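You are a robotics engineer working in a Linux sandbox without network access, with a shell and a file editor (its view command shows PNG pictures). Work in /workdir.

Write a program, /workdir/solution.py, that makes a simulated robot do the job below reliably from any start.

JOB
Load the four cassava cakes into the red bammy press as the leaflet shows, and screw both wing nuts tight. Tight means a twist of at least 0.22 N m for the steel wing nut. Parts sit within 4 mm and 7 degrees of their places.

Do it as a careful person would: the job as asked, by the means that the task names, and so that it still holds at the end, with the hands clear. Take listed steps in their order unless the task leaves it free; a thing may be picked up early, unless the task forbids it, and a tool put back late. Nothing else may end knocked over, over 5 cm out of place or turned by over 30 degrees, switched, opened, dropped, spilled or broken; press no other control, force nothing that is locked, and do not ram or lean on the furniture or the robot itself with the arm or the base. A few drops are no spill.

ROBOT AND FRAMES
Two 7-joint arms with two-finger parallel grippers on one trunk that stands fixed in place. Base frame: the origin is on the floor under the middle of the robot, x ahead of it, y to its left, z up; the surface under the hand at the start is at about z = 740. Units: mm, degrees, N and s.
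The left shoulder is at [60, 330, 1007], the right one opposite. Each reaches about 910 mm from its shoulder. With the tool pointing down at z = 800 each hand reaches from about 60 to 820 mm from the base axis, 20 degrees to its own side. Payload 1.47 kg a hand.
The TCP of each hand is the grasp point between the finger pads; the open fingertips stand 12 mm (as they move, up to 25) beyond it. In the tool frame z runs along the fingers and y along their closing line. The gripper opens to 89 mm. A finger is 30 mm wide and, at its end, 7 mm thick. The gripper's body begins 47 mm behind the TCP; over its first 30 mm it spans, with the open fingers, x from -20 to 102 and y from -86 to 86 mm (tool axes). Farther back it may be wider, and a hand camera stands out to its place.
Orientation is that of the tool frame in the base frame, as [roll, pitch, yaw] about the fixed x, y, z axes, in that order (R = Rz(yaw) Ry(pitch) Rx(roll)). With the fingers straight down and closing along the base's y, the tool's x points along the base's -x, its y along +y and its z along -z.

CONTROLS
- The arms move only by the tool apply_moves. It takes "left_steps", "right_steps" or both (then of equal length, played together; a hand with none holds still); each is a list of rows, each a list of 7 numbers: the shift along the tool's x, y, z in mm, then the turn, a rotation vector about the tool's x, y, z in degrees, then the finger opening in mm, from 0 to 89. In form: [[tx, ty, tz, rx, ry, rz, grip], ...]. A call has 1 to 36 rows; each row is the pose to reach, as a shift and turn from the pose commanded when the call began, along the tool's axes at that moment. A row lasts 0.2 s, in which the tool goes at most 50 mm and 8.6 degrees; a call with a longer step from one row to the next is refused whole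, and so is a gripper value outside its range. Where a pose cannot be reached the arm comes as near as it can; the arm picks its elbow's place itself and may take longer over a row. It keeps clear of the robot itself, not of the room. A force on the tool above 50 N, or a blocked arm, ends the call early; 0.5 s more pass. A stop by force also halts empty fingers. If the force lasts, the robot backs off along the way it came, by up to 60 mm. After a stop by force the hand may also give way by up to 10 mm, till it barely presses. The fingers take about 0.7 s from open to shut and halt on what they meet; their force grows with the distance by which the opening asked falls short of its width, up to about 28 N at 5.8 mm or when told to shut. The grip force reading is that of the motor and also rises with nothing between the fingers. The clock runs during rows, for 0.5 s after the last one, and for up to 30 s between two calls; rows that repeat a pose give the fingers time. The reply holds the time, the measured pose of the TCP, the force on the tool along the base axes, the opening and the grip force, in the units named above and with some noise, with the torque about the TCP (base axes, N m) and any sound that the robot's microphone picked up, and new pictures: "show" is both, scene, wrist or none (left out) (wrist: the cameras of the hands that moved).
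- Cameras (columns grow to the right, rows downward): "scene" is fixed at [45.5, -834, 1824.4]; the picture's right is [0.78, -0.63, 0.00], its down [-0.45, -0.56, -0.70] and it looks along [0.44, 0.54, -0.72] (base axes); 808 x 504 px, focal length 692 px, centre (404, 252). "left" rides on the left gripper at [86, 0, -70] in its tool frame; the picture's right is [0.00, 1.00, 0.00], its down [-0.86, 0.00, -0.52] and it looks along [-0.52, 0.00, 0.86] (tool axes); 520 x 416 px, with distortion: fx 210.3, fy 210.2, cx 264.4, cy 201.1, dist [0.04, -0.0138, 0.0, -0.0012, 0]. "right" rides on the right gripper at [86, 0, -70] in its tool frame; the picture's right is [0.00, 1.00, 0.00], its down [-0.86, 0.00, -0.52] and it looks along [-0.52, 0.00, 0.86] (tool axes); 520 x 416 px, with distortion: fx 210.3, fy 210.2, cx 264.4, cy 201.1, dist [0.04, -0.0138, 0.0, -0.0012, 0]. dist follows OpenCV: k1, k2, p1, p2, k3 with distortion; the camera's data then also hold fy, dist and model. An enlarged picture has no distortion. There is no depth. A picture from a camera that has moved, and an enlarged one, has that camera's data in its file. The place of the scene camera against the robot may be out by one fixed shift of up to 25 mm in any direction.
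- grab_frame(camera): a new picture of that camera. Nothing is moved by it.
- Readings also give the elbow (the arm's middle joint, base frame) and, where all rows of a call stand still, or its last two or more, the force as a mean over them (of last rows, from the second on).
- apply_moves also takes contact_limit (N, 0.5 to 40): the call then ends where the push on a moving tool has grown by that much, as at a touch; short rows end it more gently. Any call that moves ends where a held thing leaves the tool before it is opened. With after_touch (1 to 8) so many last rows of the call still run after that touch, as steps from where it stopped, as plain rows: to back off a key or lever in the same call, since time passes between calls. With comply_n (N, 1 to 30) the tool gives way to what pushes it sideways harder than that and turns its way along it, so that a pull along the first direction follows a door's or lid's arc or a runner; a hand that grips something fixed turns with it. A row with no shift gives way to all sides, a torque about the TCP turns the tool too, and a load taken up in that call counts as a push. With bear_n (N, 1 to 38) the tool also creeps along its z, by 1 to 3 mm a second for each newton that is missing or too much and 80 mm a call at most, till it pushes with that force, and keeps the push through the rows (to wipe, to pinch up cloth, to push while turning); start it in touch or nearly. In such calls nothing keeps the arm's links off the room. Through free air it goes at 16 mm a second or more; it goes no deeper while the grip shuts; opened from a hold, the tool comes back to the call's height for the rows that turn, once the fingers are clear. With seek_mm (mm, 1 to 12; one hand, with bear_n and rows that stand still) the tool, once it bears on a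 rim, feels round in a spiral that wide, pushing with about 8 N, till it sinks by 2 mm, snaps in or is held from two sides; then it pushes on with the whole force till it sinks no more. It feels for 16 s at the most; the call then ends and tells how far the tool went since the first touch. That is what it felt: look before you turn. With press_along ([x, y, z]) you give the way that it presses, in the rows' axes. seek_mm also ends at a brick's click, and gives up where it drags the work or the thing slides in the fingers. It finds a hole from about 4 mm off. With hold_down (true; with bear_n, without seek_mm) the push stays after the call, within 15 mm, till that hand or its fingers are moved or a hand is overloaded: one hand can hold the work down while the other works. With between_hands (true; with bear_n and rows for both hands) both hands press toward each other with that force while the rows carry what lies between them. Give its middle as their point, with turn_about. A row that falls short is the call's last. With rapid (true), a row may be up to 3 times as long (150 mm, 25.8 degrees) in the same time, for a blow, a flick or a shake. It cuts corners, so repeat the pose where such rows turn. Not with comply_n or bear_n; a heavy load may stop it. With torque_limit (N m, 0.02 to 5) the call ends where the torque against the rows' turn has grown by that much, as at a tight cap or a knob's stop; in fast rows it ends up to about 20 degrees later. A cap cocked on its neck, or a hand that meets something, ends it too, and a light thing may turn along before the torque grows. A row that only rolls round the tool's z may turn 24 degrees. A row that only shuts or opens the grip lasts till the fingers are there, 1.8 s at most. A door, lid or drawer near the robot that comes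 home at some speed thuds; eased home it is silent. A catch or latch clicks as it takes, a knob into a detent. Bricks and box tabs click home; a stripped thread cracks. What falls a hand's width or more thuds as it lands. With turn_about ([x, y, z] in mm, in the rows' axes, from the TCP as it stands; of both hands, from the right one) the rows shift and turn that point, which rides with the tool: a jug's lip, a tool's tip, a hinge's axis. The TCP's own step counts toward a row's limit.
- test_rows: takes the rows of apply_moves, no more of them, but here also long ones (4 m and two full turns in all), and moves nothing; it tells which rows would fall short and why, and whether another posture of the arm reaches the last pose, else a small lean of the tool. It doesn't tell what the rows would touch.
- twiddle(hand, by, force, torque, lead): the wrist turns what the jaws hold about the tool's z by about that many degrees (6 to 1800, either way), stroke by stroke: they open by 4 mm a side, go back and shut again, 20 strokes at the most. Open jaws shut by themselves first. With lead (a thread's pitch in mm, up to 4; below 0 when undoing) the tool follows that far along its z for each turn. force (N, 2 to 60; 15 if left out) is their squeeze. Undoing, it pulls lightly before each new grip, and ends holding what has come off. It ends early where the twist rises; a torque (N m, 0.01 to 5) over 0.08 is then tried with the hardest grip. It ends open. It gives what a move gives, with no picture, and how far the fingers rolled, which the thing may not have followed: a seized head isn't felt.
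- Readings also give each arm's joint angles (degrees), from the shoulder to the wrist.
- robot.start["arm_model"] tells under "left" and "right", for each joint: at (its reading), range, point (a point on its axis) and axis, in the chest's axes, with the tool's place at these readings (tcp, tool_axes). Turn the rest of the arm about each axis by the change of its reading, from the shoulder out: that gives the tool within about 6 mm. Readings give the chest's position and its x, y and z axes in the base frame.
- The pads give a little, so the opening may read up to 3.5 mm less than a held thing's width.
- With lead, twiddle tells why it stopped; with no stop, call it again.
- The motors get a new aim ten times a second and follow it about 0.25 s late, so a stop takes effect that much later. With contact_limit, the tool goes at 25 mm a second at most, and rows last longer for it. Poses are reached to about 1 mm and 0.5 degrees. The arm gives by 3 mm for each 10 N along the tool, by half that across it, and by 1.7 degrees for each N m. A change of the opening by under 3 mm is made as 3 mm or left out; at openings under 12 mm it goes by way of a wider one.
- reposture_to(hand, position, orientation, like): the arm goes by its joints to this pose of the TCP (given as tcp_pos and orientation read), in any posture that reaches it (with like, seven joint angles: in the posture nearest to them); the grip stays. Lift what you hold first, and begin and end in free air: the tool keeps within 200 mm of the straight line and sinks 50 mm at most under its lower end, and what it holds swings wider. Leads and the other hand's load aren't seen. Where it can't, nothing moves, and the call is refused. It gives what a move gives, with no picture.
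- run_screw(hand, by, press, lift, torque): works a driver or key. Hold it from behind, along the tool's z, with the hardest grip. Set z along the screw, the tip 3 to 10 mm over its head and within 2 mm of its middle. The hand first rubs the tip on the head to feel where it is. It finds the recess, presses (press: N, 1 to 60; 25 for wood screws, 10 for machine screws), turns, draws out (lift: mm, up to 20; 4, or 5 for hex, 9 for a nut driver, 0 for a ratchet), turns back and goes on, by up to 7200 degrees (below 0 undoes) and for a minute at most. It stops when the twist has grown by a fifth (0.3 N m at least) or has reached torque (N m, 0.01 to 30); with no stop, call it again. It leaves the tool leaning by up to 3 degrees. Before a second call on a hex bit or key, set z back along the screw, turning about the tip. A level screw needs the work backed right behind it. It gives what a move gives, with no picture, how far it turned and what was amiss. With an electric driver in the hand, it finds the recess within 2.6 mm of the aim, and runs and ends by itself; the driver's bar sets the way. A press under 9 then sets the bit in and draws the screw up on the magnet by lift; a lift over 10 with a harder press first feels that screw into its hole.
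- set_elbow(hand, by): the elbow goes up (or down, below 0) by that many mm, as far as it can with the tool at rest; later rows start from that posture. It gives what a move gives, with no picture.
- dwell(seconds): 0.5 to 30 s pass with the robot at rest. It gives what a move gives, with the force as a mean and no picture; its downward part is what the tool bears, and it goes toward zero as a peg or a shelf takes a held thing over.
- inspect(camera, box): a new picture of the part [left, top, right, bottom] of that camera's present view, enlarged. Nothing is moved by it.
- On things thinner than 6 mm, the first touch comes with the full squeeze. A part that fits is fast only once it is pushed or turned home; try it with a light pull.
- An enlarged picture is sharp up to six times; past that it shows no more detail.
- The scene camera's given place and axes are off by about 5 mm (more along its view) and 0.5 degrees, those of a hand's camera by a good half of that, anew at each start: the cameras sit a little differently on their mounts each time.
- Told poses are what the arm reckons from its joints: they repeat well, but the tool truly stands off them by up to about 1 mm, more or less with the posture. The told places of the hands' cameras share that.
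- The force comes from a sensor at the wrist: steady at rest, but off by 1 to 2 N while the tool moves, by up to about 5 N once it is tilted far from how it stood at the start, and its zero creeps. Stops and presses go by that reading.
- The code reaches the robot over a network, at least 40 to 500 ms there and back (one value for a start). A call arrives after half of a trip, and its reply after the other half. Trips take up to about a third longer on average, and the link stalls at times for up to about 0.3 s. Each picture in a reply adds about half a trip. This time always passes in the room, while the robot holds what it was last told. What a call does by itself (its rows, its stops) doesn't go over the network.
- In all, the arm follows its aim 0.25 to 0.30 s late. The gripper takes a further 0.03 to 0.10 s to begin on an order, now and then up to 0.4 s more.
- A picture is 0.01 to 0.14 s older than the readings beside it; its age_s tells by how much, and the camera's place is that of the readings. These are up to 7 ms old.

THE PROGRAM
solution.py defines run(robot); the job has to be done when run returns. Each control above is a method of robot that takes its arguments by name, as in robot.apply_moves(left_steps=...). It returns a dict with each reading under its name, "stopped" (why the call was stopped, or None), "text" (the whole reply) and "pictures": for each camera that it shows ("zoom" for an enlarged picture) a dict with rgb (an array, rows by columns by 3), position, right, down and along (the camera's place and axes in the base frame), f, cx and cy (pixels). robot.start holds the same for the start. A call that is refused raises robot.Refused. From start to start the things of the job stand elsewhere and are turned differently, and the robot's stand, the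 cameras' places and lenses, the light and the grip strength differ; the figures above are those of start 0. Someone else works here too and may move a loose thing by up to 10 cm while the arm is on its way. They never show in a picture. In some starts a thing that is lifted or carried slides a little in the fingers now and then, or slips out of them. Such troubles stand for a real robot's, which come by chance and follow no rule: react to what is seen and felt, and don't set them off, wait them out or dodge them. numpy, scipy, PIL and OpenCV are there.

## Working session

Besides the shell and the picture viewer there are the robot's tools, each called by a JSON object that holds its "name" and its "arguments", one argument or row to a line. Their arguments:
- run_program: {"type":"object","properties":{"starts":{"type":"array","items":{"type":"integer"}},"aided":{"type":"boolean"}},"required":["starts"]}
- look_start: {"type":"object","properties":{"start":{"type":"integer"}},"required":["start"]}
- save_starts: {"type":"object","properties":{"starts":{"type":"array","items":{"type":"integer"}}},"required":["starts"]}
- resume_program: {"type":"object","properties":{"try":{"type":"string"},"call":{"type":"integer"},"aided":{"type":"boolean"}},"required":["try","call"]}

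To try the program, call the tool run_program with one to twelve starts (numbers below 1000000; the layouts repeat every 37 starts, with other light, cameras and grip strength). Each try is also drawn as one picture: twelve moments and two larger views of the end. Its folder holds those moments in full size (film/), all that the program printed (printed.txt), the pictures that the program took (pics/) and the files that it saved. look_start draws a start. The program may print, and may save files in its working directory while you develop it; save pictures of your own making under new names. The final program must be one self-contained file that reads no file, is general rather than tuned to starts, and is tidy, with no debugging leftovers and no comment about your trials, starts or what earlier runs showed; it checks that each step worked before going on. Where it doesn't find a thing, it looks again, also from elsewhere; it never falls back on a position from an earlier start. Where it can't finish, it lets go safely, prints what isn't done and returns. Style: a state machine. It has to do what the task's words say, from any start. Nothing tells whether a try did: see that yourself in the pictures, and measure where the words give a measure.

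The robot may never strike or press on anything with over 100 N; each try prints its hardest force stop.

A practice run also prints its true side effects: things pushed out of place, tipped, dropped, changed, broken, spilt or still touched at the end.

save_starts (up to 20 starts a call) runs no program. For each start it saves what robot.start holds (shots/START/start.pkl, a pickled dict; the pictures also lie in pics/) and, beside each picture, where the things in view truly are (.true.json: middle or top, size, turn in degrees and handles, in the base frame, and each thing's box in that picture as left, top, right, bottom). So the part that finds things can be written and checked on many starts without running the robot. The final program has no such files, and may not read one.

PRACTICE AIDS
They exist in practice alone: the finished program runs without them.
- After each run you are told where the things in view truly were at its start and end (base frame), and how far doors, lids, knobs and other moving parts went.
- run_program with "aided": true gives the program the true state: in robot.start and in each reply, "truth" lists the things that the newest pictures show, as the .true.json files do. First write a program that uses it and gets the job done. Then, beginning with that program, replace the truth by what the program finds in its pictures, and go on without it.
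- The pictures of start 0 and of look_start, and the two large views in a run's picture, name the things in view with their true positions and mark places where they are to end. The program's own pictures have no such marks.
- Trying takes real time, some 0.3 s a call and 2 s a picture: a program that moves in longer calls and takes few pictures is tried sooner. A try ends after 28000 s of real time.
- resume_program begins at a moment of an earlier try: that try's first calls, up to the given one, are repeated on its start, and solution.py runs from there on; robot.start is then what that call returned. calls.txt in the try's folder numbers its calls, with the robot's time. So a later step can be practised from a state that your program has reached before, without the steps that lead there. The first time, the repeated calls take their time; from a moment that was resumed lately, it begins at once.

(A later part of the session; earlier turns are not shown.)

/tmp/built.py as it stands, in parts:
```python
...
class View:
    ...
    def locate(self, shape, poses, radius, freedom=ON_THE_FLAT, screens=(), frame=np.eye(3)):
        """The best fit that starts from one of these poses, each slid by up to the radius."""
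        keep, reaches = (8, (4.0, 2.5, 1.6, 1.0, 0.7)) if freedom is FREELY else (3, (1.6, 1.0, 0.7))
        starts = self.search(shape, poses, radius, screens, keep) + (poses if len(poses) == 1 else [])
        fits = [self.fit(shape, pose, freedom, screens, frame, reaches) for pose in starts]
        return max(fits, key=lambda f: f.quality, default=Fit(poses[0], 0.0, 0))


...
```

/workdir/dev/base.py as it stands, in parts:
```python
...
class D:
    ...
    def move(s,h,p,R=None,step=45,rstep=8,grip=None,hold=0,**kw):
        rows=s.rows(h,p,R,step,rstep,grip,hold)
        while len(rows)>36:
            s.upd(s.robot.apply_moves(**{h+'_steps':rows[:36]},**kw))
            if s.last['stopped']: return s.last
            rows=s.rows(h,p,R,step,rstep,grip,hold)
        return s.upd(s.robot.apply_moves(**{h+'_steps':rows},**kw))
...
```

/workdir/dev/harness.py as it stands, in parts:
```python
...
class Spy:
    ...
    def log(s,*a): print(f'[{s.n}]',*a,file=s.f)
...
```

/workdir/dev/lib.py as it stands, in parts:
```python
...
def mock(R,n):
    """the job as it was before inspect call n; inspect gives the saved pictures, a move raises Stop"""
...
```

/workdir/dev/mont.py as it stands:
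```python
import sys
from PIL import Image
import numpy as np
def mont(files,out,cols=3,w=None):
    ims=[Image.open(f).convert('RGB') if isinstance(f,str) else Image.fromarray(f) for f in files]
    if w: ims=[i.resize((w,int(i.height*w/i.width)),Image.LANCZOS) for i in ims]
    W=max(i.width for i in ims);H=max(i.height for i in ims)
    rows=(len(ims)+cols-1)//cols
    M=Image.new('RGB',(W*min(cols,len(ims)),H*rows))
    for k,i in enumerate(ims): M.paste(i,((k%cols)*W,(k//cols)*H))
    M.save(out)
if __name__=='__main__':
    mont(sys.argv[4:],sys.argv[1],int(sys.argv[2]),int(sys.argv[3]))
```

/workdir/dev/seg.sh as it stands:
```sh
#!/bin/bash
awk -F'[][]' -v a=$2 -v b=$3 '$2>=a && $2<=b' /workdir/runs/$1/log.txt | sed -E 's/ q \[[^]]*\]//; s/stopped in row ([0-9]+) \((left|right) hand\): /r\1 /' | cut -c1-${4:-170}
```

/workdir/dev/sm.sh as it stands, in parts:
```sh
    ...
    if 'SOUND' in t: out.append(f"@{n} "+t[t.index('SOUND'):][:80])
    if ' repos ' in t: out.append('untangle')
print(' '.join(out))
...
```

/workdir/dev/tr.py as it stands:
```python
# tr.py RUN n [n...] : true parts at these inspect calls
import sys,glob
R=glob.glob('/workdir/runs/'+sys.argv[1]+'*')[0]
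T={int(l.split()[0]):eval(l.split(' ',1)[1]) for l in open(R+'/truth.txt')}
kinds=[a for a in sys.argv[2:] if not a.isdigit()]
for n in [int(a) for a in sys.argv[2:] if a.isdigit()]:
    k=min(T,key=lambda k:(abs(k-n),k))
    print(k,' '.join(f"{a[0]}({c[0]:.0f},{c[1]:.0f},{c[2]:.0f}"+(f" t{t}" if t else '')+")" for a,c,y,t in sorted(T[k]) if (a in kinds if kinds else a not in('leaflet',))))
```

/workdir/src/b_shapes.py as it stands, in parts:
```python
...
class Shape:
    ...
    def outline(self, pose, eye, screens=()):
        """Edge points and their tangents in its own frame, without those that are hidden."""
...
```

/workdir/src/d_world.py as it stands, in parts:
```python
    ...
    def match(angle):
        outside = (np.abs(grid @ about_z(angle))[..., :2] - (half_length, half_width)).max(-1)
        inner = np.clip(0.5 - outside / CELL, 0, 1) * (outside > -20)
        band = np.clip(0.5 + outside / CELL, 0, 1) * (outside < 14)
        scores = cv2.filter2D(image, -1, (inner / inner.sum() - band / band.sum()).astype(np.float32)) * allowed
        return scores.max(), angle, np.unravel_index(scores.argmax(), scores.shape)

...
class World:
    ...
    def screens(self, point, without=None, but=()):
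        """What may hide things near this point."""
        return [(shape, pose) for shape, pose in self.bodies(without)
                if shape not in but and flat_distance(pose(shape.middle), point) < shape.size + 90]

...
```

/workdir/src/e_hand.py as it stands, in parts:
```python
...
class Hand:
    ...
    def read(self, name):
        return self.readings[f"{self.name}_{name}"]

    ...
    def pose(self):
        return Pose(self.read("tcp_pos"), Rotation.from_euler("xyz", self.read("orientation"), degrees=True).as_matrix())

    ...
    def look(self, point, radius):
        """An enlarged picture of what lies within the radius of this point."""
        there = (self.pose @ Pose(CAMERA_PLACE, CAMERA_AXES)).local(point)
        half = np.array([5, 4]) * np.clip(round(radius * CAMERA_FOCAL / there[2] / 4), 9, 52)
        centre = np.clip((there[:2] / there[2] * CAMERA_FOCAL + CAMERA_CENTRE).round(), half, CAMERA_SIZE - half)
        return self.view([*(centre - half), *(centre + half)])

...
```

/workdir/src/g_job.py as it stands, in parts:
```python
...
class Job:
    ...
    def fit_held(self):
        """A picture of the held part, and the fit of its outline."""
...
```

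{"name": "run_program", "arguments": {
  "starts": [2035,2344,3001,3005,3008,3012,3015,3018,3020,3023,3025,3027],
  "aided": true
}}

```text
start 2035: the program ran to its end; ended at 1002 s after 463 calls; force stops 0; side effects: none; picture: runs/045_start2035/film.png
truly, at the start (base frame, mm): press ring middle [602.0, 244.0, 758.0], turned 135.0 degrees; cassava cake middle [616.0, -384.0, 755.0], turned -90.0 degrees; wooden plunger middle [659.0, 132.0, 760.0], turned -44.0 degrees; press ring middle [437.0, 197.0, 758.0], turned -73.0 degrees; cassava cake middle [616.0, -464.0, 755.0], turned -90.0 degrees; wooden plunger middle [722.0, -33.0, 760.0], turned -78.0 degrees; press ring middle [707.0, 251.0, 758.0], turned 71.0 degrees; cassava cake middle [696.0, -384.0, 755.0], turned -90.0 degrees; wooden plunger middle [711.0, -121.0, 760.0], turned -113.0 degrees; press ring middle [498.0, 281.0, 758.0], turned -44.0 degrees; cassava cake middle [696.0, -464.0, 755.0], turned -90.0 degrees; wooden plunger middle [673.0, -193.0, 760.0], turned -79.0 degrees; press bar middle [467.0, -141.0, 749.0], turned -91.0 degrees; steel wing nut middle [728.0, 122.0, 751.0], turned -105.0 degrees; steel wing nut middle [708.0, -256.0, 751.0], turned -90.0 degrees; blue enamel tray middle [656.0, -424.0, 746.0], turned -90.0 degrees
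truly, at the end (base frame, mm): press ring middle [594.0, 29.0, 778.0], turned 120.0 degrees; wooden plunger middle [593.0, -104.0, 802.0], turned -44.0 degrees; press ring middle [593.0, -169.0, 778.0], turned -113.0 degrees; wooden plunger middle [595.0, 30.0, 802.0], turned -68.0 degrees; press ring middle [592.0, -103.0, 778.0], turned 43.0 degrees; wooden plunger middle [593.0, -169.0, 802.0], turned -113.0 degrees; press ring middle [593.0, -38.0, 778.0], turned -74.0 degrees; wooden plunger middle [592.0, -38.0, 802.0], turned -59.0 degrees; press bar middle [593.0, -70.0, 831.0], turned -90.0 degrees; steel wing nut middle [593.0, 82.0, 851.0], turned -150.0 degrees; steel wing nut middle [593.0, -224.0, 851.0], turned -19.0 degrees; leaflet middle [892.0, -71.0, 873.0], turned -90.0 degrees
Step 'fetch' did not work out: the fingers missed the ring
forced sag 7.5
Step 'carry' did not work out: stopped in row 5 (right hand): the held thing left the tool; the commanded pose is now the measured one
The press is loaded and both nuts are tight.
real 1177 1053 calls 463

start 2344: the program ran to its end; ended at 1112 s after 496 calls; force stops 0; side effects: none; picture: runs/045_start2344/film.png
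truly, at the start (base frame, mm): press ring middle [553.0, 128.0, 758.0], turned 90.0 degrees; cassava cake middle [695.0, -472.0, 755.0], turned -73.0 degrees; wooden plunger middle [764.0, 28.0, 760.0], turned 131.0 degrees; press ring middle [707.0, 274.0, 758.0], turned 65.0 degrees; cassava cake middle [718.0, -549.0, 755.0], turned -73.0 degrees; wooden plunger middle [748.0, 179.0, 760.0], turned 32.0 degrees; press ring middle [611.0, 208.0, 758.0], turned 18.0 degrees; cassava cake middle [771.0, -449.0, 755.0], turned -73.0 degrees; wooden plunger middle [781.0, -100.0, 760.0], turned -74.0 degrees; press ring middle [677.0, 69.0, 758.0], turned 77.0 degrees; cassava cake middle [795.0, -525.0, 755.0], turned -73.0 degrees; wooden plunger middle [743.0, -236.0, 760.0], turned -112.0 degrees; press bar middle [532.0, -153.0, 749.0], turned -89.0 degrees; steel wing nut middle [854.0, 146.0, 749.0], turned 38.0 degrees; steel wing nut middle [779.0, -326.0, 751.0], turned -90.0 degrees
truly, at the end (base frame, mm): press ring middle [662.0, -173.0, 778.0], turned 59.0 degrees; cassava cake middle [665.0, -41.0, 771.0], turned -25.0 degrees; wooden plunger middle [664.0, -106.0, 802.0], turned 120.0 degrees; press ring middle [664.0, -42.0, 778.0], turned 45.0 degrees; cassava cake middle [663.0, -241.0, 771.0], turned -47.0 degrees; wooden plunger middle [665.0, -43.0, 802.0], turned 11.0 degrees; press ring middle [663.0, -240.0, 778.0], turned -72.0 degrees; cassava cake middle [663.0, -173.0, 771.0], turned -44.0 degrees; wooden plunger middle [661.0, -174.0, 802.0], turned -84.0 degrees; press ring middle [664.0, -107.0, 778.0], turned 94.0 degrees; cassava cake middle [665.0, -106.0, 771.0], turned -48.0 degrees; wooden plunger middle [662.0, -240.0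, 802.0], turned -111.0 degrees; press bar middle [663.0, -141.0, 831.0], turned -90.0 degrees; steel wing nut middle [664.0, 12.0, 851.0], turned 152.0 degrees; steel wing nut middle [664.0, -294.0, 852.0], turned 110.0 degrees; leaflet middle [961.0, -139.0, 873.0], turned -90.0 degrees
forced sag 4.7
The press is loaded and both nuts are tight.
real 1288 1150 calls 496

start 3001: the program ran to its end; ended at 941 s after 463 calls; force stops 0; side effects: none; picture: runs/045_start3001/film.png
truly, at the start (base frame, mm): press ring middle [674.0, 148.0, 758.0], turned -150.0 degrees; cassava cake middle [614.0, -441.0, 755.0], turned -106.0 degrees; wooden plunger middle [703.0, -32.0, 760.0], turned -105.0 degrees; press ring middle [597.0, 107.0, 758.0], turned 2.0 degrees; cassava cake middle [592.0, -518.0, 755.0], turned -106.0 degrees; wooden plunger middle [791.0, 86.0, 760.0], turned -172.0 degrees; press ring middle [756.0, 187.0, 758.0], turned 34.0 degrees; cassava cake middle [691.0, -463.0, 755.0], turned -106.0 degrees; wooden plunger middle [535.0, -327.0, 760.0], turned 44.0 degrees; press ring middle [658.0, 42.0, 758.0], turned -111.0 degrees; cassava cake middle [669.0, -540.0, 755.0], turned -106.0 degrees; wooden plunger middle [439.0, -351.0, 760.0], turned 64.0 degrees; press bar middle [482.0, -95.0, 749.0], turned -88.0 degrees; steel wing nut middle [539.0, 183.0, 749.0], turned -160.0 degrees; steel wing nut middle [752.0, -376.0, 751.0], turned -67.0 degrees
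truly, at the end (base frame, mm): press ring middle [629.0, -77.0, 778.0], turned -170.0 degrees; cassava cake middle [628.0, -275.0, 771.0], turned -74.0 degrees; wooden plunger middle [630.0, -211.0, 802.0], turned -115.0 degrees; press ring middle [628.0, -275.0, 778.0], turned -38.0 degrees; wooden plunger middle [628.0, -144.0, 802.0], turned 170.0 degrees; press ring middle [628.0, -144.0, 778.0], turned 2.0 degrees; cassava cake middle [628.0, -143.0, 771.0], turned -66.0 degrees; wooden plunger middle [630.0, -77.0, 802.0], turned 62.0 degrees; press ring middle [629.0, -210.0, 778.0], turned -132.0 degrees; wooden plunger middle [629.0, -274.0, 802.0], turned 74.0 degrees; press bar middle [628.0, -177.0, 831.0], turned -90.0 degrees; steel wing nut middle [628.0, -24.0, 852.0], turned 153.0 degrees; steel wing nut middle [628.0, -330.0, 851.0], turned 30.0 degrees; leaflet middle [927.0, -177.0, 873.0], turned -90.0 degrees; blue enamel tray middle [641.0, -491.0, 746.0], turned -106.0 degrees
forced sag 10.5
The press is loaded and both nuts are tight.
real 1089 983 calls 463

start 3005: the program ran to its end; ended at 984 s after 473 calls; force stops 0; side effects: none; picture: runs/045_start3005/film.png
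truly, at the start (base frame, mm): press ring middle [582.0, -54.0, 758.0], turned 59.0 degrees; cassava cake middle [648.0, -390.0, 755.0], turned -104.0 degrees; wooden plunger middle [813.0, 178.0, 760.0], turned -4.0 degrees; press ring middle [562.0, 115.0, 758.0], turned -162.0 degrees; cassava cake middle [629.0, -468.0, 755.0], turned -104.0 degrees; wooden plunger middle [800.0, -70.0, 760.0], turned -86.0 degrees; press ring middle [582.0, 266.0, 758.0], turned -15.0 degrees; cassava cake middle [726.0, -410.0, 755.0], turned -104.0 degrees; wooden plunger middle [464.0, -270.0, 760.0], turned -17.0 degrees; press ring middle [676.0, 127.0, 758.0], turned -124.0 degrees; cassava cake middle [707.0, -487.0, 755.0], turned -104.0 degrees; wooden plunger middle [734.0, -255.0, 760.0], turned -78.0 degrees; press bar middle [486.0, -99.0, 749.0], turned -53.0 degrees; steel wing nut middle [778.0, 58.0, 749.0], turned -128.0 degrees; steel wing nut middle [785.0, -329.0, 751.0], turned -89.0 degrees
truly, at the end (base frame, mm): press ring middle [665.0, -240.0, 778.0], turned 21.0 degrees; wooden plunger middle [665.0, -109.0, 802.0], turned -23.0 degrees; press ring middle [665.0, -174.0, 778.0], turned 167.0 degrees; wooden plunger middle [665.0, -42.0, 802.0], turned -75.0 degrees; press ring middle [664.0, -42.0, 778.0], turned -36.0 degrees; wooden plunger middle [666.0, -240.0, 802.0], turned -17.0 degrees; press ring middle [664.0, -109.0, 778.0], turned -134.0 degrees; wooden plunger middle [665.0, -174.0, 802.0], turned -68.0 degrees; press bar middle [664.0, -142.0, 831.0], turned -90.0 degrees; steel wing nut middle [664.0, -294.0, 851.0], turned -124.0 degrees; steel wing nut middle [664.0, 12.0, 851.0], turned -115.0 degrees; leaflet middle [962.0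, -141.0, 873.0], turned -90.0 degrees
forced sag 12.0
Step 'carry' did not work out: the right arm has no free way
The press is loaded and both nuts are tight.
real 1200 1057 calls 473

start 3008: the program ran to its end; ended at 1073 s after 508 calls; force stops 0; side effects: none; picture: runs/045_start3008/film.png
truly, at the start (base frame, mm): press ring middle [431.0, 262.0, 758.0], turned 8.0 degrees; cassava cake middle [558.0, -381.0, 755.0], turned -114.0 degrees; wooden plunger middle [799.0, 136.0, 760.0], turned 165.0 degrees; press ring middle [591.0, 166.0, 758.0], turned 109.0 degrees; cassava cake middle [526.0, -454.0, 755.0], turned -114.0 degrees; wooden plunger middle [685.0, -72.0, 760.0], turned -90.0 degrees; press ring middle [372.0, 52.0, 758.0], turned -40.0 degrees; cassava cake middle [632.0, -413.0, 755.0], turned -114.0 degrees; wooden plunger middle [681.0, -204.0, 760.0], turned -52.0 degrees; press ring middle [707.0, 74.0, 758.0], turned -95.0 degrees; cassava cake middle [599.0, -486.0, 755.0], turned -114.0 degrees; wooden plunger middle [663.0, -262.0, 760.0], turned -70.0 degrees; press bar middle [388.0, -177.0, 749.0], turned -59.0 degrees; steel wing nut middle [514.0, -105.0, 749.0], turned -6.0 degrees; steel wing nut middle [740.0, -351.0, 751.0], turned -80.0 degrees
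truly, at the end (base frame, mm): press ring middle [594.0, -241.0, 778.0], turned -73.0 degrees; wooden plunger middle [591.0, -109.0, 802.0], turned 145.0 degrees; press ring middle [592.0, -43.0, 778.0], turned 92.0 degrees; wooden plunger middle [593.0, -42.0, 802.0], turned -80.0 degrees; press ring middle [594.0, -174.0, 778.0], turned -71.0 degrees; wooden plunger middle [595.0, -240.0, 802.0], turned -53.0 degrees; press ring middle [592.0, -109.0, 778.0], turned -114.0 degrees; wooden plunger middle [594.0, -173.0, 802.0], turned -61.0 degrees; press bar middle [593.0, -141.0, 831.0], turned -90.0 degrees; steel wing nut middle [593.0, 12.0, 851.0], turned 178.0 degrees; steel wing nut middle [593.0, -294.0, 852.0], turned -70.0 degrees; leaflet middle [894.0, -140.0, 873.0], turned -91.0 degrees; blue enamel tray middle [579.0, -433.0, 746.0], turned -114.0 degrees
Step 'fetch' did not work out: the fingers missed the ring
forced back 12.9
The press is loaded and both nuts are tight.
real 1279 1123 calls 508

start 3012: the program ran to its end; ended at 1165 s after 489 calls; force stops 0; side effects: none; picture: runs/045_start3012/film.png
truly, at the start (base frame, mm): press ring middle [528.0, 76.0, 758.0], turned 132.0 degrees; cassava cake middle [599.0, -589.0, 755.0], turned -115.0 degrees; wooden plunger middle [530.0, -78.0, 760.0], turned 97.0 degrees; press ring middle [603.0, 32.0, 758.0], turned -97.0 degrees; cassava cake middle [564.0, -661.0, 755.0], turned -115.0 degrees; wooden plunger middle [702.0, 74.0, 760.0], turned 50.0 degrees; press ring middle [792.0, 121.0, 758.0], turned -175.0 degrees; cassava cake middle [671.0, -623.0, 755.0], turned -115.0 degrees; wooden plunger middle [724.0, -343.0, 760.0], turned -87.0 degrees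; press ring middle [691.0, -87.0, 758.0], turned -115.0 degrees; cassava cake middle [637.0, -695.0, 755.0], turned -115.0 degrees; wooden plunger middle [663.0, -390.0, 760.0], turned -117.0 degrees; press bar middle [447.0, -274.0, 749.0], turned -96.0 degrees; steel wing nut middle [659.0, -163.0, 749.0], turned 64.0 degrees; steel wing nut middle [683.0, -467.0, 751.0], turned -77.0 degrees
truly, at the end (base frame, mm): press ring middle [592.0, -314.0, 778.0], turned 91.0 degrees; cassava cake middle [592.0, -382.0, 771.0], turned -88.0 degrees; wooden plunger middle [592.0, -380.0, 802.0], turned 65.0 degrees; press ring middle [593.0, -381.0, 778.0], turned -137.0 degrees; wooden plunger middle [592.0, -314.0, 802.0], turned 0.0 degrees; press ring middle [592.0, -249.0, 778.0], turned 154.0 degrees; wooden plunger middle [591.0, -249.0, 802.0], turned -77.0 degrees; press ring middle [594.0, -185.0, 778.0], turned -122.0 degrees; wooden plunger middle [594.0, -185.0, 802.0], turned -96.0 degrees; press bar middle [593.0, -284.0, 831.0], turned -90.0 degrees; steel wing nut middle [593.0, -130.0, 851.0], turned 148.0 degrees; steel wing nut middle [593.0, -436.0, 852.0], turned 76.0 degrees; leaflet middle [892.0, -283.0, 873.0], turned -90.0 degrees
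forced sag 12.5
The press is loaded and both nuts are tight.
real 1414 1309 calls 489

start 3015: the program ran to its end; ended at 1160 s after 504 calls; force stops 0; side effects: none; picture: runs/045_start3015/film.png
truly, at the start (base frame, mm): press ring middle [466.0, 146.0, 758.0], turned 145.0 degrees; cassava cake middle [531.0, -504.0, 755.0], turned -72.0 degrees; wooden plunger middle [634.0, 148.0, 760.0], turned 153.0 degrees; press ring middle [585.0, 25.0, 758.0], turned -99.0 degrees; cassava cake middle [555.0, -581.0, 755.0], turned -72.0 degrees; wooden plunger middle [700.0, -94.0, 760.0], turned -70.0 degrees; press ring middle [733.0, 14.0, 758.0], turned -43.0 degrees; cassava cake middle [607.0, -480.0, 755.0], turned -72.0 degrees; wooden plunger middle [669.0, -182.0, 760.0], turned -86.0 degrees; press ring middle [762.0, 111.0, 758.0], turned 3.0 degrees; cassava cake middle [631.0, -556.0, 755.0], turned -72.0 degrees; wooden plunger middle [689.0, -341.0, 760.0], turned -78.0 degrees; press bar middle [406.0, -250.0, 749.0], turned -87.0 degrees; steel wing nut middle [489.0, -67.0, 749.0], turned -31.0 degrees; steel wing nut middle [734.0, -418.0, 751.0], turned -61.0 degrees
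truly, at the end (base frame, mm): press ring middle [594.0, -245.0, 778.0], turned 118.0 degrees; wooden plunger middle [594.0, -113.0, 802.0], turned 133.0 degrees; press ring middle [595.0, -179.0, 778.0], turned -121.0 degrees; wooden plunger middle [594.0, -311.0, 802.0], turned -79.0 degrees; press ring middle [594.0, -311.0, 778.0], turned -100.0 degrees; wooden plunger middle [596.0, -179.0, 802.0], turned -86.0 degrees; press ring middle [593.0, -113.0, 778.0], turned -47.0 degrees; wooden plunger middle [596.0, -245.0, 802.0], turned -68.0 degrees; press bar middle [593.0, -211.0, 831.0], turned -90.0 degrees; steel wing nut middle [593.0, -59.0, 851.0], turned -117.0 degrees; steel wing nut middle [593.0, -365.0, 851.0], turned 23.0 degrees; leaflet middle [892.0, -206.0, 873.0], turned -91.0 degrees
Step 'fetch' did not work out: the fingers missed the plunger
forced sag 11.9
The press is loaded and both nuts are tight.
real 1334 1220 calls 504

start 3018: the program ran to its end; ended at 1134 s after 466 calls; force stops 0; side effects: none; picture: runs/045_start3018/film.png
truly, at the start (base frame, mm): press ring middle [523.0, 328.0, 758.0], turned -143.0 degrees; cassava cake middle [559.0, -328.0, 755.0], turned -59.0 degrees; wooden plunger middle [754.0, 226.0, 760.0], turned -177.0 degrees; press ring middle [546.0, 230.0, 758.0], turned -82.0 degrees; cassava cake middle [600.0, -397.0, 755.0], turned -59.0 degrees; wooden plunger middle [698.0, 100.0, 760.0], turned -69.0 degrees; press ring middle [677.0, 333.0, 758.0], turned 37.0 degrees; cassava cake middle [627.0, -287.0, 755.0], turned -59.0 degrees; wooden plunger middle [762.0, -101.0, 760.0], turned -115.0 degrees; press ring middle [658.0, 204.0, 758.0], turned -109.0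 degrees; cassava cake middle [668.0, -356.0, 755.0], turned -59.0 degrees; wooden plunger middle [738.0, -159.0, 760.0], turned -113.0 degrees; press bar middle [391.0, 27.0, 749.0], turned -120.0 degrees; steel wing nut middle [624.0, 284.0, 749.0], turned -91.0 degrees; steel wing nut middle [749.0, -247.0, 751.0], turned -109.0 degrees
truly, at the end (base frame, mm): press ring middle [629.0, 64.0, 778.0], turned -173.0 degrees; wooden plunger middle [627.0, -70.0, 802.0], turned 154.0 degrees; press ring middle [628.0, -2.0, 778.0], turned -104.0 degrees; cassava cake middle [628.0, -70.0, 771.0], turned -27.0 degrees; wooden plunger middle [628.0, -2.0, 802.0], turned -79.0 degrees; press ring middle [627.0, -134.0, 778.0], turned -4.0 degrees; cassava cake middle [628.0, 63.0, 771.0], turned -36.0 degrees; wooden plunger middle [626.0, -134.0, 802.0], turned -115.0 degrees; press ring middle [627.0, -69.0, 778.0], turned -128.0 degrees; cassava cake middle [628.0, -134.0, 771.0], turned -46.0 degrees; wooden plunger middle [628.0, 63.0, 802.0], turned -87.0 degrees; press bar middle [628.0, -35.0, 831.0], turned -90.0 degrees; steel wing nut middle [628.0, 118.0, 851.0], turned 154.0 degrees; steel wing nut middle [628.0, -188.0, 852.0], turned 145.0 degrees; leaflet middle [927.0, -35.0, 873.0], turned -90.0 degrees
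forced sag 10.0
The press is loaded and both nuts are tight.
real 1314 1191 calls 466

start 3020: the program ran to its end; ended at 1023 s after 457 calls; force stops 0; side effects: none; picture: runs/045_start3020/film.png
truly, at the start (base frame, mm): press ring middle [679.0, 25.0, 758.0], turned 89.0 degrees; cassava cake middle [599.0, -587.0, 755.0], turned -63.0 degrees; wooden plunger middle [747.0, -84.0, 760.0], turned -76.0 degrees; press ring middle [399.0, 18.0, 758.0], turned -90.0 degrees; cassava cake middle [635.0, -658.0, 755.0], turned -63.0 degrees; wooden plunger middle [551.0, -348.0, 760.0], turned -90.0 degrees; press ring middle [769.0, 112.0, 758.0], turned -159.0 degrees; cassava cake middle [670.0, -550.0, 755.0], turned -63.0 degrees; wooden plunger middle [801.0, 2.0, 760.0], turned 123.0 degrees; press ring middle [631.0, 140.0, 758.0], turned 176.0 degrees; cassava cake middle [706.0, -621.0, 755.0], turned -63.0 degrees; wooden plunger middle [746.0, -398.0, 760.0], turned -76.0 degrees; press bar middle [409.0, -269.0, 749.0], turned 69.0 degrees; steel wing nut middle [517.0, -77.0, 749.0], turned 172.0 degrees; steel wing nut middle [530.0, -427.0, 749.0], turned 122.0 degrees
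truly, at the end (base frame, mm): press ring middle [628.0, -345.0, 778.0], turned 34.0 degrees; wooden plunger middle [629.0, -215.0, 802.0], turned -86.0 degrees; press ring middle [629.0, -280.0, 778.0], turned -130.0 degrees; wooden plunger middle [629.0, -147.0, 802.0], turned -70.0 degrees; press ring middle [629.0, -148.0, 778.0], turned 172.0 degrees; cassava cake middle [628.0, -147.0, 771.0], turned -36.0 degrees; wooden plunger middle [629.0, -281.0, 802.0], turned 62.0 degrees; press ring middle [628.0, -215.0, 778.0], turned 107.0 degrees; cassava cake middle [629.0, -345.0, 771.0], turned -48.0 degrees; wooden plunger middle [628.0, -344.0, 802.0], turned -77.0 degrees; press bar middle [628.0, -248.0, 831.0], turned 90.0 degrees; steel wing nut middle [628.0, -94.0, 851.0], turned 97.0 degrees; steel wing nut middle [628.0, -400.0, 851.0], turned 137.0 degrees; leaflet middle [927.0, -247.0, 873.0], turned -90.0 degrees
forced sag 5.4
The press is loaded and both nuts are tight.
real 1188 1073 calls 457

start 3023: the program ran to its end; ended at 949 s after 463 calls; force stops 0; side effects: none; picture: runs/045_start3023/film.png
truly, at the start (base frame, mm): press ring middle [622.0, 154.0, 758.0], turned 35.0 degrees; cassava cake middle [607.0, -588.0, 755.0], turned -101.0 degrees; wooden plunger middle [464.0, -14.0, 760.0], turned -16.0 degrees; press ring middle [674.0, -64.0, 758.0], turned -36.0 degrees; cassava cake middle [592.0, -666.0, 755.0], turned -101.0 degrees; wooden plunger middle [683.0, -247.0, 760.0], turned -93.0 degrees; press ring middle [391.0, 63.0, 758.0], turned 136.0 degrees; cassava cake middle [686.0, -603.0, 755.0], turned -101.0 degrees; wooden plunger middle [671.0, -346.0, 760.0], turned -101.0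 degrees; press ring middle [545.0, 36.0, 758.0], turned 153.0 degrees; cassava cake middle [670.0, -682.0, 755.0], turned -101.0 degrees; wooden plunger middle [707.0, -406.0, 760.0], turned -78.0 degrees; press bar middle [467.0, -245.0, 749.0], turned -105.0 degrees; steel wing nut middle [591.0, -37.0, 749.0], turned 123.0 degrees; steel wing nut middle [534.0, -477.0, 749.0], turned 52.0 degrees
truly, at the end (base frame, mm): press ring middle [592.0, -183.0, 778.0], turned 36.0 degrees; wooden plunger middle [593.0, -315.0, 802.0], turned -57.0 degrees; press ring middle [593.0, -316.0, 778.0], turned -55.0 degrees; wooden plunger middle [592.0, -183.0, 802.0], turned -83.0 degrees; press ring middle [594.0, -249.0, 778.0], turned 96.0 degrees; wooden plunger middle [593.0, -249.0, 802.0], turned -91.0 degrees; press ring middle [592.0, -382.0, 778.0], turned 114.0 degrees; wooden plunger middle [592.0, -382.0, 802.0], turned -78.0 degrees; press bar middle [592.0, -283.0, 831.0], turned -90.0 degrees; steel wing nut middle [593.0, -130.0, 851.0], turned -8.0 degrees; steel wing nut middle [593.0, -436.0, 851.0], turned -149.0 degrees; leaflet middle [871.0, -273.0, 873.0], turned -84.0 degrees
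forced sag 10.2
The press is loaded and both nuts are tight.
real 1154 1011 calls 463

start 3025: the program ran to its end; ended at 1067 s after 526 calls; force stops 0; side effects: none; picture: runs/045_start3025/film.png
truly, at the start (base frame, mm): press ring middle [425.0, 64.0, 758.0], turned 3.0 degrees; cassava cake middle [555.0, -454.0, 755.0], turned -83.0 degrees; wooden plunger middle [755.0, 161.0, 760.0], turned -115.0 degrees; press ring middle [529.0, 133.0, 758.0], turned 163.0 degrees; cassava cake middle [564.0, -533.0, 755.0], turned -83.0 degrees; wooden plunger middle [469.0, -25.0, 760.0], turned 13.0 degrees; press ring middle [671.0, 182.0, 758.0], turned 55.0 degrees; cassava cake middle [634.0, -444.0, 755.0], turned -83.0 degrees; wooden plunger middle [667.0, -178.0, 760.0], turned -116.0 degrees; press ring middle [712.0, 255.0, 758.0], turned -49.0 degrees; cassava cake middle [644.0, -524.0, 755.0], turned -83.0 degrees; wooden plunger middle [400.0, -282.0, 760.0], turned 55.0 degrees; press bar middle [406.0, -126.0, 749.0], turned 138.0 degrees; steel wing nut middle [695.0, 86.0, 749.0], turned -95.0 degrees; steel wing nut middle [702.0, -340.0, 751.0], turned -96.0 degrees
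truly, at the end (base frame, mm): press ring middle [592.0, -240.0, 778.0], turned -30.0 degrees; wooden plunger middle [594.0, -43.0, 802.0], turned -136.0 degrees; press ring middle [593.0, -173.0, 778.0], turned 135.0 degrees; wooden plunger middle [593.0, -172.0, 802.0], turned -8.0 degrees; press ring middle [594.0, -43.0, 778.0], turned 35.0 degrees; wooden plunger middle [592.0, -108.0, 802.0], turned -105.0 degrees; press ring middle [592.0, -109.0, 778.0], turned -80.0 degrees; wooden plunger middle [592.0, -240.0, 802.0], turned 55.0 degrees; press bar middle [592.0, -141.0, 831.0], turned 90.0 degrees; steel wing nut middle [593.0, 12.0, 851.0], turned -156.0 degrees; steel wing nut middle [593.0, -294.0, 851.0], turned -64.0 degrees; leaflet middle [878.0, -75.0, 873.0], turned -98.0 degrees
Step 'carry' did not work out: stopped in row 8 (right hand): the held thing left the tool; the commanded pose is now the measured one
forced back 13.3
Step 'carry' did not work out: stopped in row 5 (right hand): the held thing left the tool; the commanded pose is now the measured one
Step 'carry' did not work out: stopped in row 15 (left hand): the held thing left the tool; the commanded pose is now the measured one
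The press is loaded and both nuts are tight.
real 1269 1140 calls 526

start 3027: the program ran to its end; ended at 1006 s after 493 calls; force stops 0; side effects: none; picture: runs/045_start3027/film.png
truly, at the start (base frame, mm): press ring middle [572.0, 121.0, 758.0], turned -143.0 degrees; cassava cake middle [585.0, -500.0, 755.0], turned -78.0 degrees; wooden plunger middle [696.0, -71.0, 760.0], turned -67.0 degrees; press ring middle [359.0, -10.0, 758.0], turned 99.0 degrees; cassava cake middle [602.0, -578.0, 755.0], turned -78.0 degrees; wooden plunger middle [741.0, -155.0, 760.0], turned -63.0 degrees; press ring middle [688.0, 107.0, 758.0], turned 131.0 degrees; cassava cake middle [663.0, -483.0, 755.0], turned -78.0 degrees; wooden plunger middle [696.0, -228.0, 760.0], turned -65.0 degrees; press ring middle [617.0, 3.0, 758.0], turned -118.0 degrees; cassava cake middle [680.0, -561.0, 755.0], turned -78.0 degrees; wooden plunger middle [690.0, -330.0, 760.0], turned -83.0 degrees; press bar middle [479.0, -183.0, 749.0], turned -106.0 degrees; steel wing nut middle [507.0, 168.0, 749.0], turned -97.0 degrees; steel wing nut middle [732.0, -409.0, 751.0], turned -98.0 degrees
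truly, at the end (base frame, mm): press ring middle [594.0, -311.0, 778.0], turned -161.0 degrees; wooden plunger middle [593.0, -112.0, 802.0], turned -66.0 degrees; press ring middle [592.0, -179.0, 778.0], turned 66.0 degrees; wooden plunger middle [593.0, -179.0, 802.0], turned -63.0 degrees; press ring middle [594.0, -113.0, 778.0], turned 112.0 degrees; wooden plunger middle [594.0, -245.0, 802.0], turned -65.0 degrees; press ring middle [593.0, -245.0, 778.0], turned -122.0 degrees; wooden plunger middle [594.0, -311.0, 802.0], turned -83.0 degrees; press bar middle [593.0, -212.0, 831.0], turned -90.0 degrees; steel wing nut middle [593.0, -365.0, 851.0], turned -174.0 degrees; steel wing nut middle [593.0, -59.0, 851.0], turned -153.0 degrees; leaflet middle [896.0, -216.0, 873.0], turned -90.0 degrees
Step 'carry' did not work out: stopped in row 7 (right hand): the held thing left the tool; the commanded pose is now the measured one
Step 'carry' did not work out: stopped in row 4 (right hand): the held thing left the tool; the commanded pose is now the measured one
forced sag 13.5
The press is loaded and both nuts are tight.
real 1199 1102 calls 493
```

```bash
cd /workdir && dev/sm.sh 045 | grep -E '^==| bar |missing|TROUBLE' | sed -E 's/untangle//g; s/stopped in row ([0-9]+) \((left|right) hand\): the held thing left[^;]*;[^;]*;/LEFT r\1;/; s/ +/ /g' | grep -vE '^[0-9]+ missing \[\] *$' | cut -c1-620
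```

```text
== /workdir/runs/045_start2035
65 ring l1 c15 [705 252 758 ] 0 t5 5 @72 TROUBLE the fingers missed the ring; SEARCH@74 slot@76:ring0,0.0 slot@76:ring1,0.0 
239 bar r0 c18 [466 -140 749 ] 0 t0 0 @242 stud 1.0 40 [ 0.48 -0.68 -0. ]; @243 stud 0.91 70 [ 0.53 0.46 -0. ]; @253 TROUBLE LEFT r5; SEARCH@255 slot@257:bar0,0.29 
257 bar r0 c21 [473 -139 749 ] 0 t0 0 @260 stud 1.0 40 [ 0.41 0.36 -0. ]; @261 stud 0.96 68 [ 0.4 -4.16 -0. ]; pick@263:[0, 0, 0]False SEARCH@263 slot@265:bar0,0.1 
265 bar r0 c30 [472 -139 749 ] 0 t38 38 @268 stud 0.93 88 [-0.4 -0.29 -0. ]; @269 stud 0.0 0 [0. 0. 0.]; pick@271:[0, 0, 0]False SEARCH@271 slot@273:bar0,0.27 
273 bar l0 c28 [473 -139 749 ] 0 t38 38 @276 stud 0.97 88 [ 0.35 1.48 -0. ]; @277 stud 0.0 0 [0. 0. 0.]; pick@279:[0, 3, 0] @291 wiggled: off [-0.53 -0.33 -1.21]; slot@295:bar0,0.72 
== /workdir/runs/045_start2344
225 bar r0 c18 [533 -149 749 ] 0 t0 0 @229 stud 1.0 40 [ 1.97 -2.4 -0. ]; @230 stud 0.93 70 [ 1.3 -1.32 -0. ]; pick@232:[0, -3, 0] held@243:0.92,[0, 0, 11],4.9 @248 wiggled: off [-0.04 0.15 -1.98]; slot@251:bar0,0.74 
== /workdir/runs/045_start3001
227 bar r0 c19 [482 -94 749 ] 0 t0 0 @230 stud 0.97 40 [-0.47 2.09 -0. ]; @231 stud 1.0 46 [-0.11 -5.53 0. ]; held@241:0.89,[4, -1, 20],11.4 @241 new goal 0 [ 628.52 -103.37 855.25] 11; @248 wiggled: off [-0.06 -0.27 -1.9 ]; slot@251:bar0,0.71 
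== /workdir/runs/045_start3005
216 bar r0 c19 [486 -99 749 ] 0 t0 0 @219 stud 1.0 40 [-0.21 0.47 -0. ]; @220 stud 0.93 70 [-0.14 1.56 -0. ]; held@230:0.9,[5, -1, 21],12.3 @230 new goal 0 [663.94 -67.72 854.3 ] 12; @230 TROUBLE the right arm has no free way; @240 wiggled: off [ 0.15 -0.32 -2.09]; slot@243:bar0,0.7 
== /workdir/runs/045_start3008
65 ring r1 c13 [372 51 758 ] 0 t0 0 @72 TROUBLE the fingers missed the ring; SEARCH@74 slot@76:ring0,0.0 slot@76:ring1,0.0 
242 bar r0 c21 [387 -177 749 ] 0 t0 0 @245 stud 1.0 40 [-1.73 -0.72 -0. ]; @246 stud 0.93 70 [-1.68 0.7 -0. ]; held@257:0.81,[6, 0, 21],13.7 @257 new goal None [ 350.97 -114.11 771.97] 14; 
264 bar r0 c24 [387 -177 749 ] 0 t0 0 @267 stud 0.95 40 [ 0.91 0.21 -0. ]; @268 stud 0.89 70 [ 0.88 -1.91 -0. ]; @282 wiggled: off [-0.91 0.22 -1.86]; slot@285:bar0,0.7 
== /workdir/runs/045_start3012
221 bar r0 c20 [446 -273 749 ] 0 t0 0 @223 stud 0.93 40 [-1.05 -0.2 -0. ]; @224 stud 0.8 40 [-0.4 -2.79 -0. ]; held@234:0.74,[8, 0, 20],12.7 @234 new goal 0 [ 593.42 -214.03 853.54] 13; held@236:0.69,[0, 0, -1],0.3 @236 new goal None [ 455.48 -203.53 771.54] 13; held@238:0.64,[-1, 0, 0],0.2 SEARCH@243 slot@245:bar0,0.14 
245 bar r0 c23 [446 -279 749 ] 0 t0 0 @248 stud 0.85 40 [-0.63 0.62 -0. ]; @249 stud 0.74 39 [-0.37 1.63 0. ]; @262 wiggled: off [ 0.49 -0.49 -1.44]; slot@265:bar0,0.7 
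== /workdir/runs/045_start3015
194 plunger r0 c20 [699 -93 760 ] 0 t5 5 @201 TROUBLE the fingers missed the plunger; SEARCH@203 tgt@205:0.0,[0.0, 0.0, 0.0] slot@205:plunger0,0.0 slot@205:plunger1,0.26 slot@205:plunger3,0.29 
249 bar r0 c20 [407 -249 749 ] 0 t0 0 @252 stud 1.0 40 [-0.6 -2.27 -0. ]; @253 stud 0.9 70 [-0.3 -1.31 -0. ]; held@263:0.85,[4, 0, 19],11.8 @263 new goal 0 [ 593.37 -138.68 852.83] 12; @269 wiggled: off [-0.51 0.34 -1.44]; slot@272:bar0,0.74 
== /workdir/runs/045_start3018
221 bar l0 c22 [389 24 749 ] 0 t0 0 @225 stud 1.0 40 [ 0.38 0.37 -0. ]; @226 stud 1.0 47 [ 0.43 -6.36 0. ]; held@236:0.84,[10, 1, 21],14.4 @236 new goal 0 [628.2 34.2 852.97] 15; lowered:@240[0.1, 0.1, 25.8] sought:@241[0.4, 4.4, 1.3] @243 wiggled: off [ 0.83 4.24 -1.51]; 
== /workdir/runs/045_start3020
212 bar r0 c21 [408 -268 749 ] 0 t0 0 @214 stud 1.0 40 [-0.56 -1.17 -0. ]; @215 stud 0.91 70 [-0.7 -0.35 -0. ]; held@225:0.92,[2, 0, 11],6.0 @229 wiggled: off [-0.74 -0.31 -1.81]; slot@232:bar0,0.72 
== /workdir/runs/045_start3023
213 bar r0 c22 [467 -244 749 ] 0 t0 0 @215 stud 1.0 40 [ 0.21 -0.67 -0. ]; @216 stud 0.89 44 [ 0.19 -1.73 0. ]; held@228:0.86,[4, 0, 17],10.8 @228 new goal 0 [ 592.87 -209.3 853.78] 11; @237 wiggled: off [-0.28 -0.19 -2.02]; slot@240:bar0,0.72 
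== /workdir/runs/045_start3025
81 ring r1 c13 [529 133 758 ] 0 t0 0 @87 TROUBLE LEFT r8; SEARCH@89 slot@91:ring1,0.0 
234 bar r0 c20 [406 -124 749 ] 0 t0 0 @237 stud 1.0 40 [ 1.64 -0.53 -0. ]; @238 stud 0.93 43 [ 1.65 -7.05 0. ]; @249 TROUBLE LEFT r5; SEARCH@251 slot@253:bar0,0.1 
253 bar r0 c23 [404 -124 749 ] 0 t0 0 @256 stud 0.85 40 [ 0.3 -0.03 -0. ]; @257 stud 0.98 41 [0.24 5.07 0. ]; @271 wiggled: off [-0.69 -0.39 -1.6 ]; slot@274:bar0,0.69 
290 nut lN c45 [693 87 749] 90 t10 58 @297 TROUBLE LEFT r15; SEARCH@299 slot@301:nut1,0.0 
== /workdir/runs/045_start3027
65 ring r1 c17 [616 3 758 ] 0 t0 0 @72 TROUBLE LEFT r7; SEARCH@74 slot@76:ring0,0.0 slot@76:ring1,0.0 
89 ring r0 c16 [573 124 758 ] 0 t0 0 @95 TROUBLE LEFT r4; SEARCH@97 slot@99:ring0,0.0 
241 bar r0 c24 [479 -181 749 ] 0 t0 0 @244 stud 1.0 40 [ 2.26 0.34 -0. ]; @245 stud 0.91 70 [ 2.17 1.62 -0. ]; held@255:0.91,[4, 0, 22],13.6 @255 new goal 0 [ 593.95 -286.21 853.05] 13; @263 wiggled: off [-0.04 -0.19 -1.67]; 
```

```bash
cd /workdir && python dev/tr.py 045_start2035 245 257 263 265 271 279 bar; dev/seg.sh 045_start2035 252 266 150; python - <<'E'
import cv2,numpy as np
ims=[cv2.resize(cv2.imread(f'runs/045_start2035/dbg/{n}.jpg'),(520,416)) for n in (257,263,271,279)]
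cv2.imwrite('view/b.png',np.hstack(ims))
E
```

```text
245 b(467,-141,749)
257 b(474,-139,749)
263 b(474,-139,749)
265 b(474,-139,749)
271 b(474,-139,749)
279 b(474,-139,749)
[252] r apply 3  t521 [468.7, -68.7, 770.7] [179.8, 7.7, 88.7] F [-0.6, -0.6, -0.6] op 25.0 34.0 24.6 
[253] r apply 15  t523 [468.2, -68.3, 844.9] [179.6, 7.6, 88.7] F [-0.4, -0.5, -0.1] op 25.0 24.4 0.1 r5 the held thing left the tool; the commanded p
[253] # TROUBLE r5 the held thing left the tool; the commanded pose is now the measured one
[253] == recover real 637
[254] r apply 1  t524 [468.1, -68.4, 844.6] [179.7, 7.8, 88.7] F [-0.1, 0.0, -0.5] op 37.0 36.3 0.0 
[255] r apply 8  t527 [468.0, -68.3, 915.4] [179.7, 7.7, 88.7] F [-0.9, -0.1, -0.3] op 37.0 36.3 0.0 
[255] == search real 639
[256] r apply 7  t529 [470.7, -90.3, 1065.5] [179.8, 0.1, 85.0] F [-0.3, -0.1, -0.5] op 89.0 88.8 0.0 
[257] r inspect [37, 0, 487, 360]
[257] # in slot bar 0 0.29 196 [-5.3  -0.2   0.05] lean 0.1
[257] # missing []
[257] == choose real 643
[257] # move bar right 0 21 [ 473.52 -139.8   749.  ] 0 tilt 0 0
[257] == fetch real 643
[258] r apply 24  t536 [575.1, -130.0, 922.7] [179.9, 0.2, -64.2] F [-0.6, 0.0, -0.4] op 89.0 88.8 0.1 
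[259] r apply 5  t538 [592.8, -140.5, 899.1] [-179.8, 0.2, -89.7] F [-0.9, -0.1, -0.4] op 89.0 88.8 0.0 
[260] r inspect [178, 14, 348, 150]
[260] # stud 1.0 40 [ 0.41  0.36 -0.  ]
[261] r inspect [217, 309, 307, 381]
[261] # stud 0.96 68 [ 0.4  -4.16 -0.  ]
[262] r apply 7  t541 [469.2, -210.0, 837.2] [-179.9, 0.0, -92.8] F [-0.2, -0.3, -0.1] op 48.0 48.5 0.0 
[263] r inspect [41, 64, 481, 416]
[263] # pick shift [0 0 0] False
[263] == search real 654
[264] r apply 9  t545 [469.9, -188.9, 1055.0] [179.8, 0.0, -95.4] F [-0.7, -0.4, -0.5] op 89.0 88.4 0.1 
[265] r inspect [37, 0, 487, 360]
[265] # in slot bar 0 0.1 262 [-4.12 -1.43 -0.07] lean 0.0
[265] # missing []
[265] == choose real 659
[265] # move bar right 0 30 [ 472.42 -139.68  749.  ] 0 tilt 38 38
[265] == fetch real 659
[266] r apply 25  t553 [571.5, -79.3, 932.7] [-179.9, -30.4, 53.4] F [-0.7, 0.3, -0.4] op 89.0 88.4 0.0 
```

View /workdir/view/b.png

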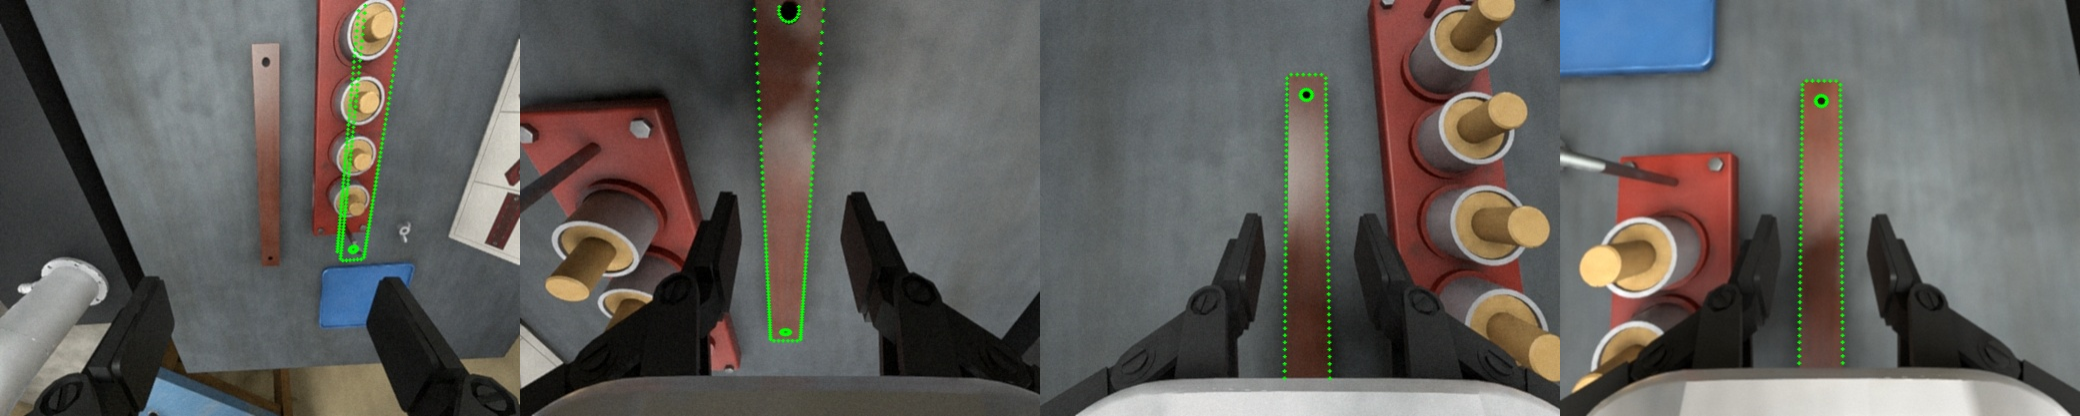

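```bash
cd /workdir && cat > dev/barlook.py <<'E'
import sys,re; sys.path.insert(0,'/workdir/dev')
from lib import *
for R in sorted(sum((glob.glob(f'runs/{p}*') for p in sys.argv[1:]),[])):
    L=open(R+'/log.txt').read().splitlines(); kind=None; out=[]
    for l in L:
        m=re.match(r'\[(\d+)\] # (move|pick shift|held) (\S+)',l)
        if not m: continue
        if m[2]=='move': kind=m[3]; continue
        if kind!='bar': continue
        n=int(m[1]); job=mock(R,n); hand=job.move.hand; job.hand=hand; part=job.move.part
        if m[2]=='pick shift':
            v=hand.look(part.middle,180)
            fit=v.locate(part.shape,[part.pose],10,ON_THE_FLAT,job.world.screens(part.pose.p,part))
        else:
            import lib; lib.note=lambda *a:None
            v,fit=job.fit_held()
        h=v.fit(SHAPES['bar end'],fit.pose,(1,1,.01,.01,.01,.01))
        seen=fit.count/len(part.shape.outline(fit.pose,v.eye)[0])
        out.append(f"{m[2][0]}{n} q{fit.quality:.2f} s{seen:.2f} h{h.quality:.2f}/{h.count}"+('!' if 'False' in l else ''))
    print(R[5:],' | '.join(out[:9]))
E
python dev/barlook.py 045 044 2>&1 | cut -c1-260
```

```text
044_start2035 
044_start2073 p253 q0.92 s0.91 h1.00/35 | h259 q0.82 s0.49 h0.45/20
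044_start2111 p230 q0.89 s0.95 h0.93/40 | h235 q0.81 s0.51 h0.55/20
044_start2150 p230 q0.85 s0.95 h0.70/40 | h237 q0.87 s0.50 h0.80/20
044_start2190 p235 q0.90 s0.91 h0.74/35 | h240 q0.83 s0.51 h0.50/20
044_start2228 p245 q0.90 s0.90 h0.70/33 | h250 q0.81 s0.50 h0.45/20
044_start2267 p232 q0.95 s0.95 h0.88/40 | h238 q0.81 s0.51 h0.70/20
044_start2305 p235 q0.87 s0.95 h0.68/40 | h240 q0.83 s0.49 h0.75/20
044_start2344 p272 q0.91 s0.95 h0.72/40 | h277 q0.52 s0.53 h0.10/20 | h279 q0.47 s0.70 h0.05/20 | h281 q0.41 s0.93 h0.05/40 | h283 q0.43 s0.73 h0.05/20 | h285 q0.46 s0.73 h0.05/20 | h287 q0.49 s0.74 h0.20/20 | h289 q0.30 s0.46 h0.20/20 | h291 q0.34 s0.49 h0.25
044_start2382 p238 q0.87 s0.95 h0.68/40 | h243 q0.82 s0.47 h0.70/20
044_start2421 p232 q0.88 s0.90 h0.67/33 | h239 q0.81 s0.51 h0.60/20
044_start2460 p227 q0.95 s0.90 h0.97/33 | h232 q0.89 s0.48 h0.60/20
045_start2035 p245 q0.91 s0.90 h0.79/33 | p263 q0.80 s0.86 h0.33/27! | p271 q0.85 s0.66 h0.40/20! | p279 q0.90 s0.64 h0.45/20 | h284 q0.92 s0.40 h1.00/20
045_start2344 p232 q0.92 s0.95 h0.75/40 | h243 q0.92 s0.49 h0.75/20
045_start3001 p233 q0.92 s0.96 h0.72/40 | h241 q0.89 s0.68 h0.75/20 | h243 q0.84 s0.83 h0.67/27
045_start3005 p222 q0.91 s0.90 h0.67/33 | h230 q0.90 s0.59 h0.85/20 | h233 q0.80 s0.89 h0.53/40
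045_start3008 p248 q0.84 s0.95 h0.65/40 | h257 q0.81 s0.60 h0.25/20 | h259 q0.85 s0.91 h0.57/40 | p270 q0.82 s0.95 h0.62/40 | h275 q0.95 s0.45 h0.85/20
045_start3012 p226 q0.87 s0.95 h0.45/40 | h234 q0.74 s0.68 h0.05/20 | h236 q0.69 s0.76 h0.05/20 | h238 q0.64 s0.91 h0.28/40 | p251 q0.85 s0.95 h0.47/40 | h256 q0.89 s0.52 h0.70/20
045_start3015 p255 q0.90 s0.91 h0.76/37 | h263 q0.85 s0.65 h0.45/20 | h265 q0.91 s0.94 h0.85/40
045_start3018 p228 q0.93 s0.88 h0.71/31 | h236 q0.84 s0.70 h0.20/20 | h238 q0.81 s0.89 h0.35/40
045_start3020 p217 q0.96 s0.95 h0.93/40 | h225 q0.92 s0.56 h0.75/20
045_start3023 p218 q0.83 s0.95 h0.72/40 | h228 q0.86 s0.69 h0.65/20 | h230 q0.88 s0.78 h0.60/20
045_start3025 p240 q0.95 s0.92 h0.92/37 | p259 q0.94 s0.95 h0.70/40 | h264 q0.94 s0.50 h1.00/20
045_start3027 p247 q0.89 s0.91 h0.48/33 | h255 q0.91 s0.65 h0.70/20 | h257 q0.89 s0.91 h0.75/40
```

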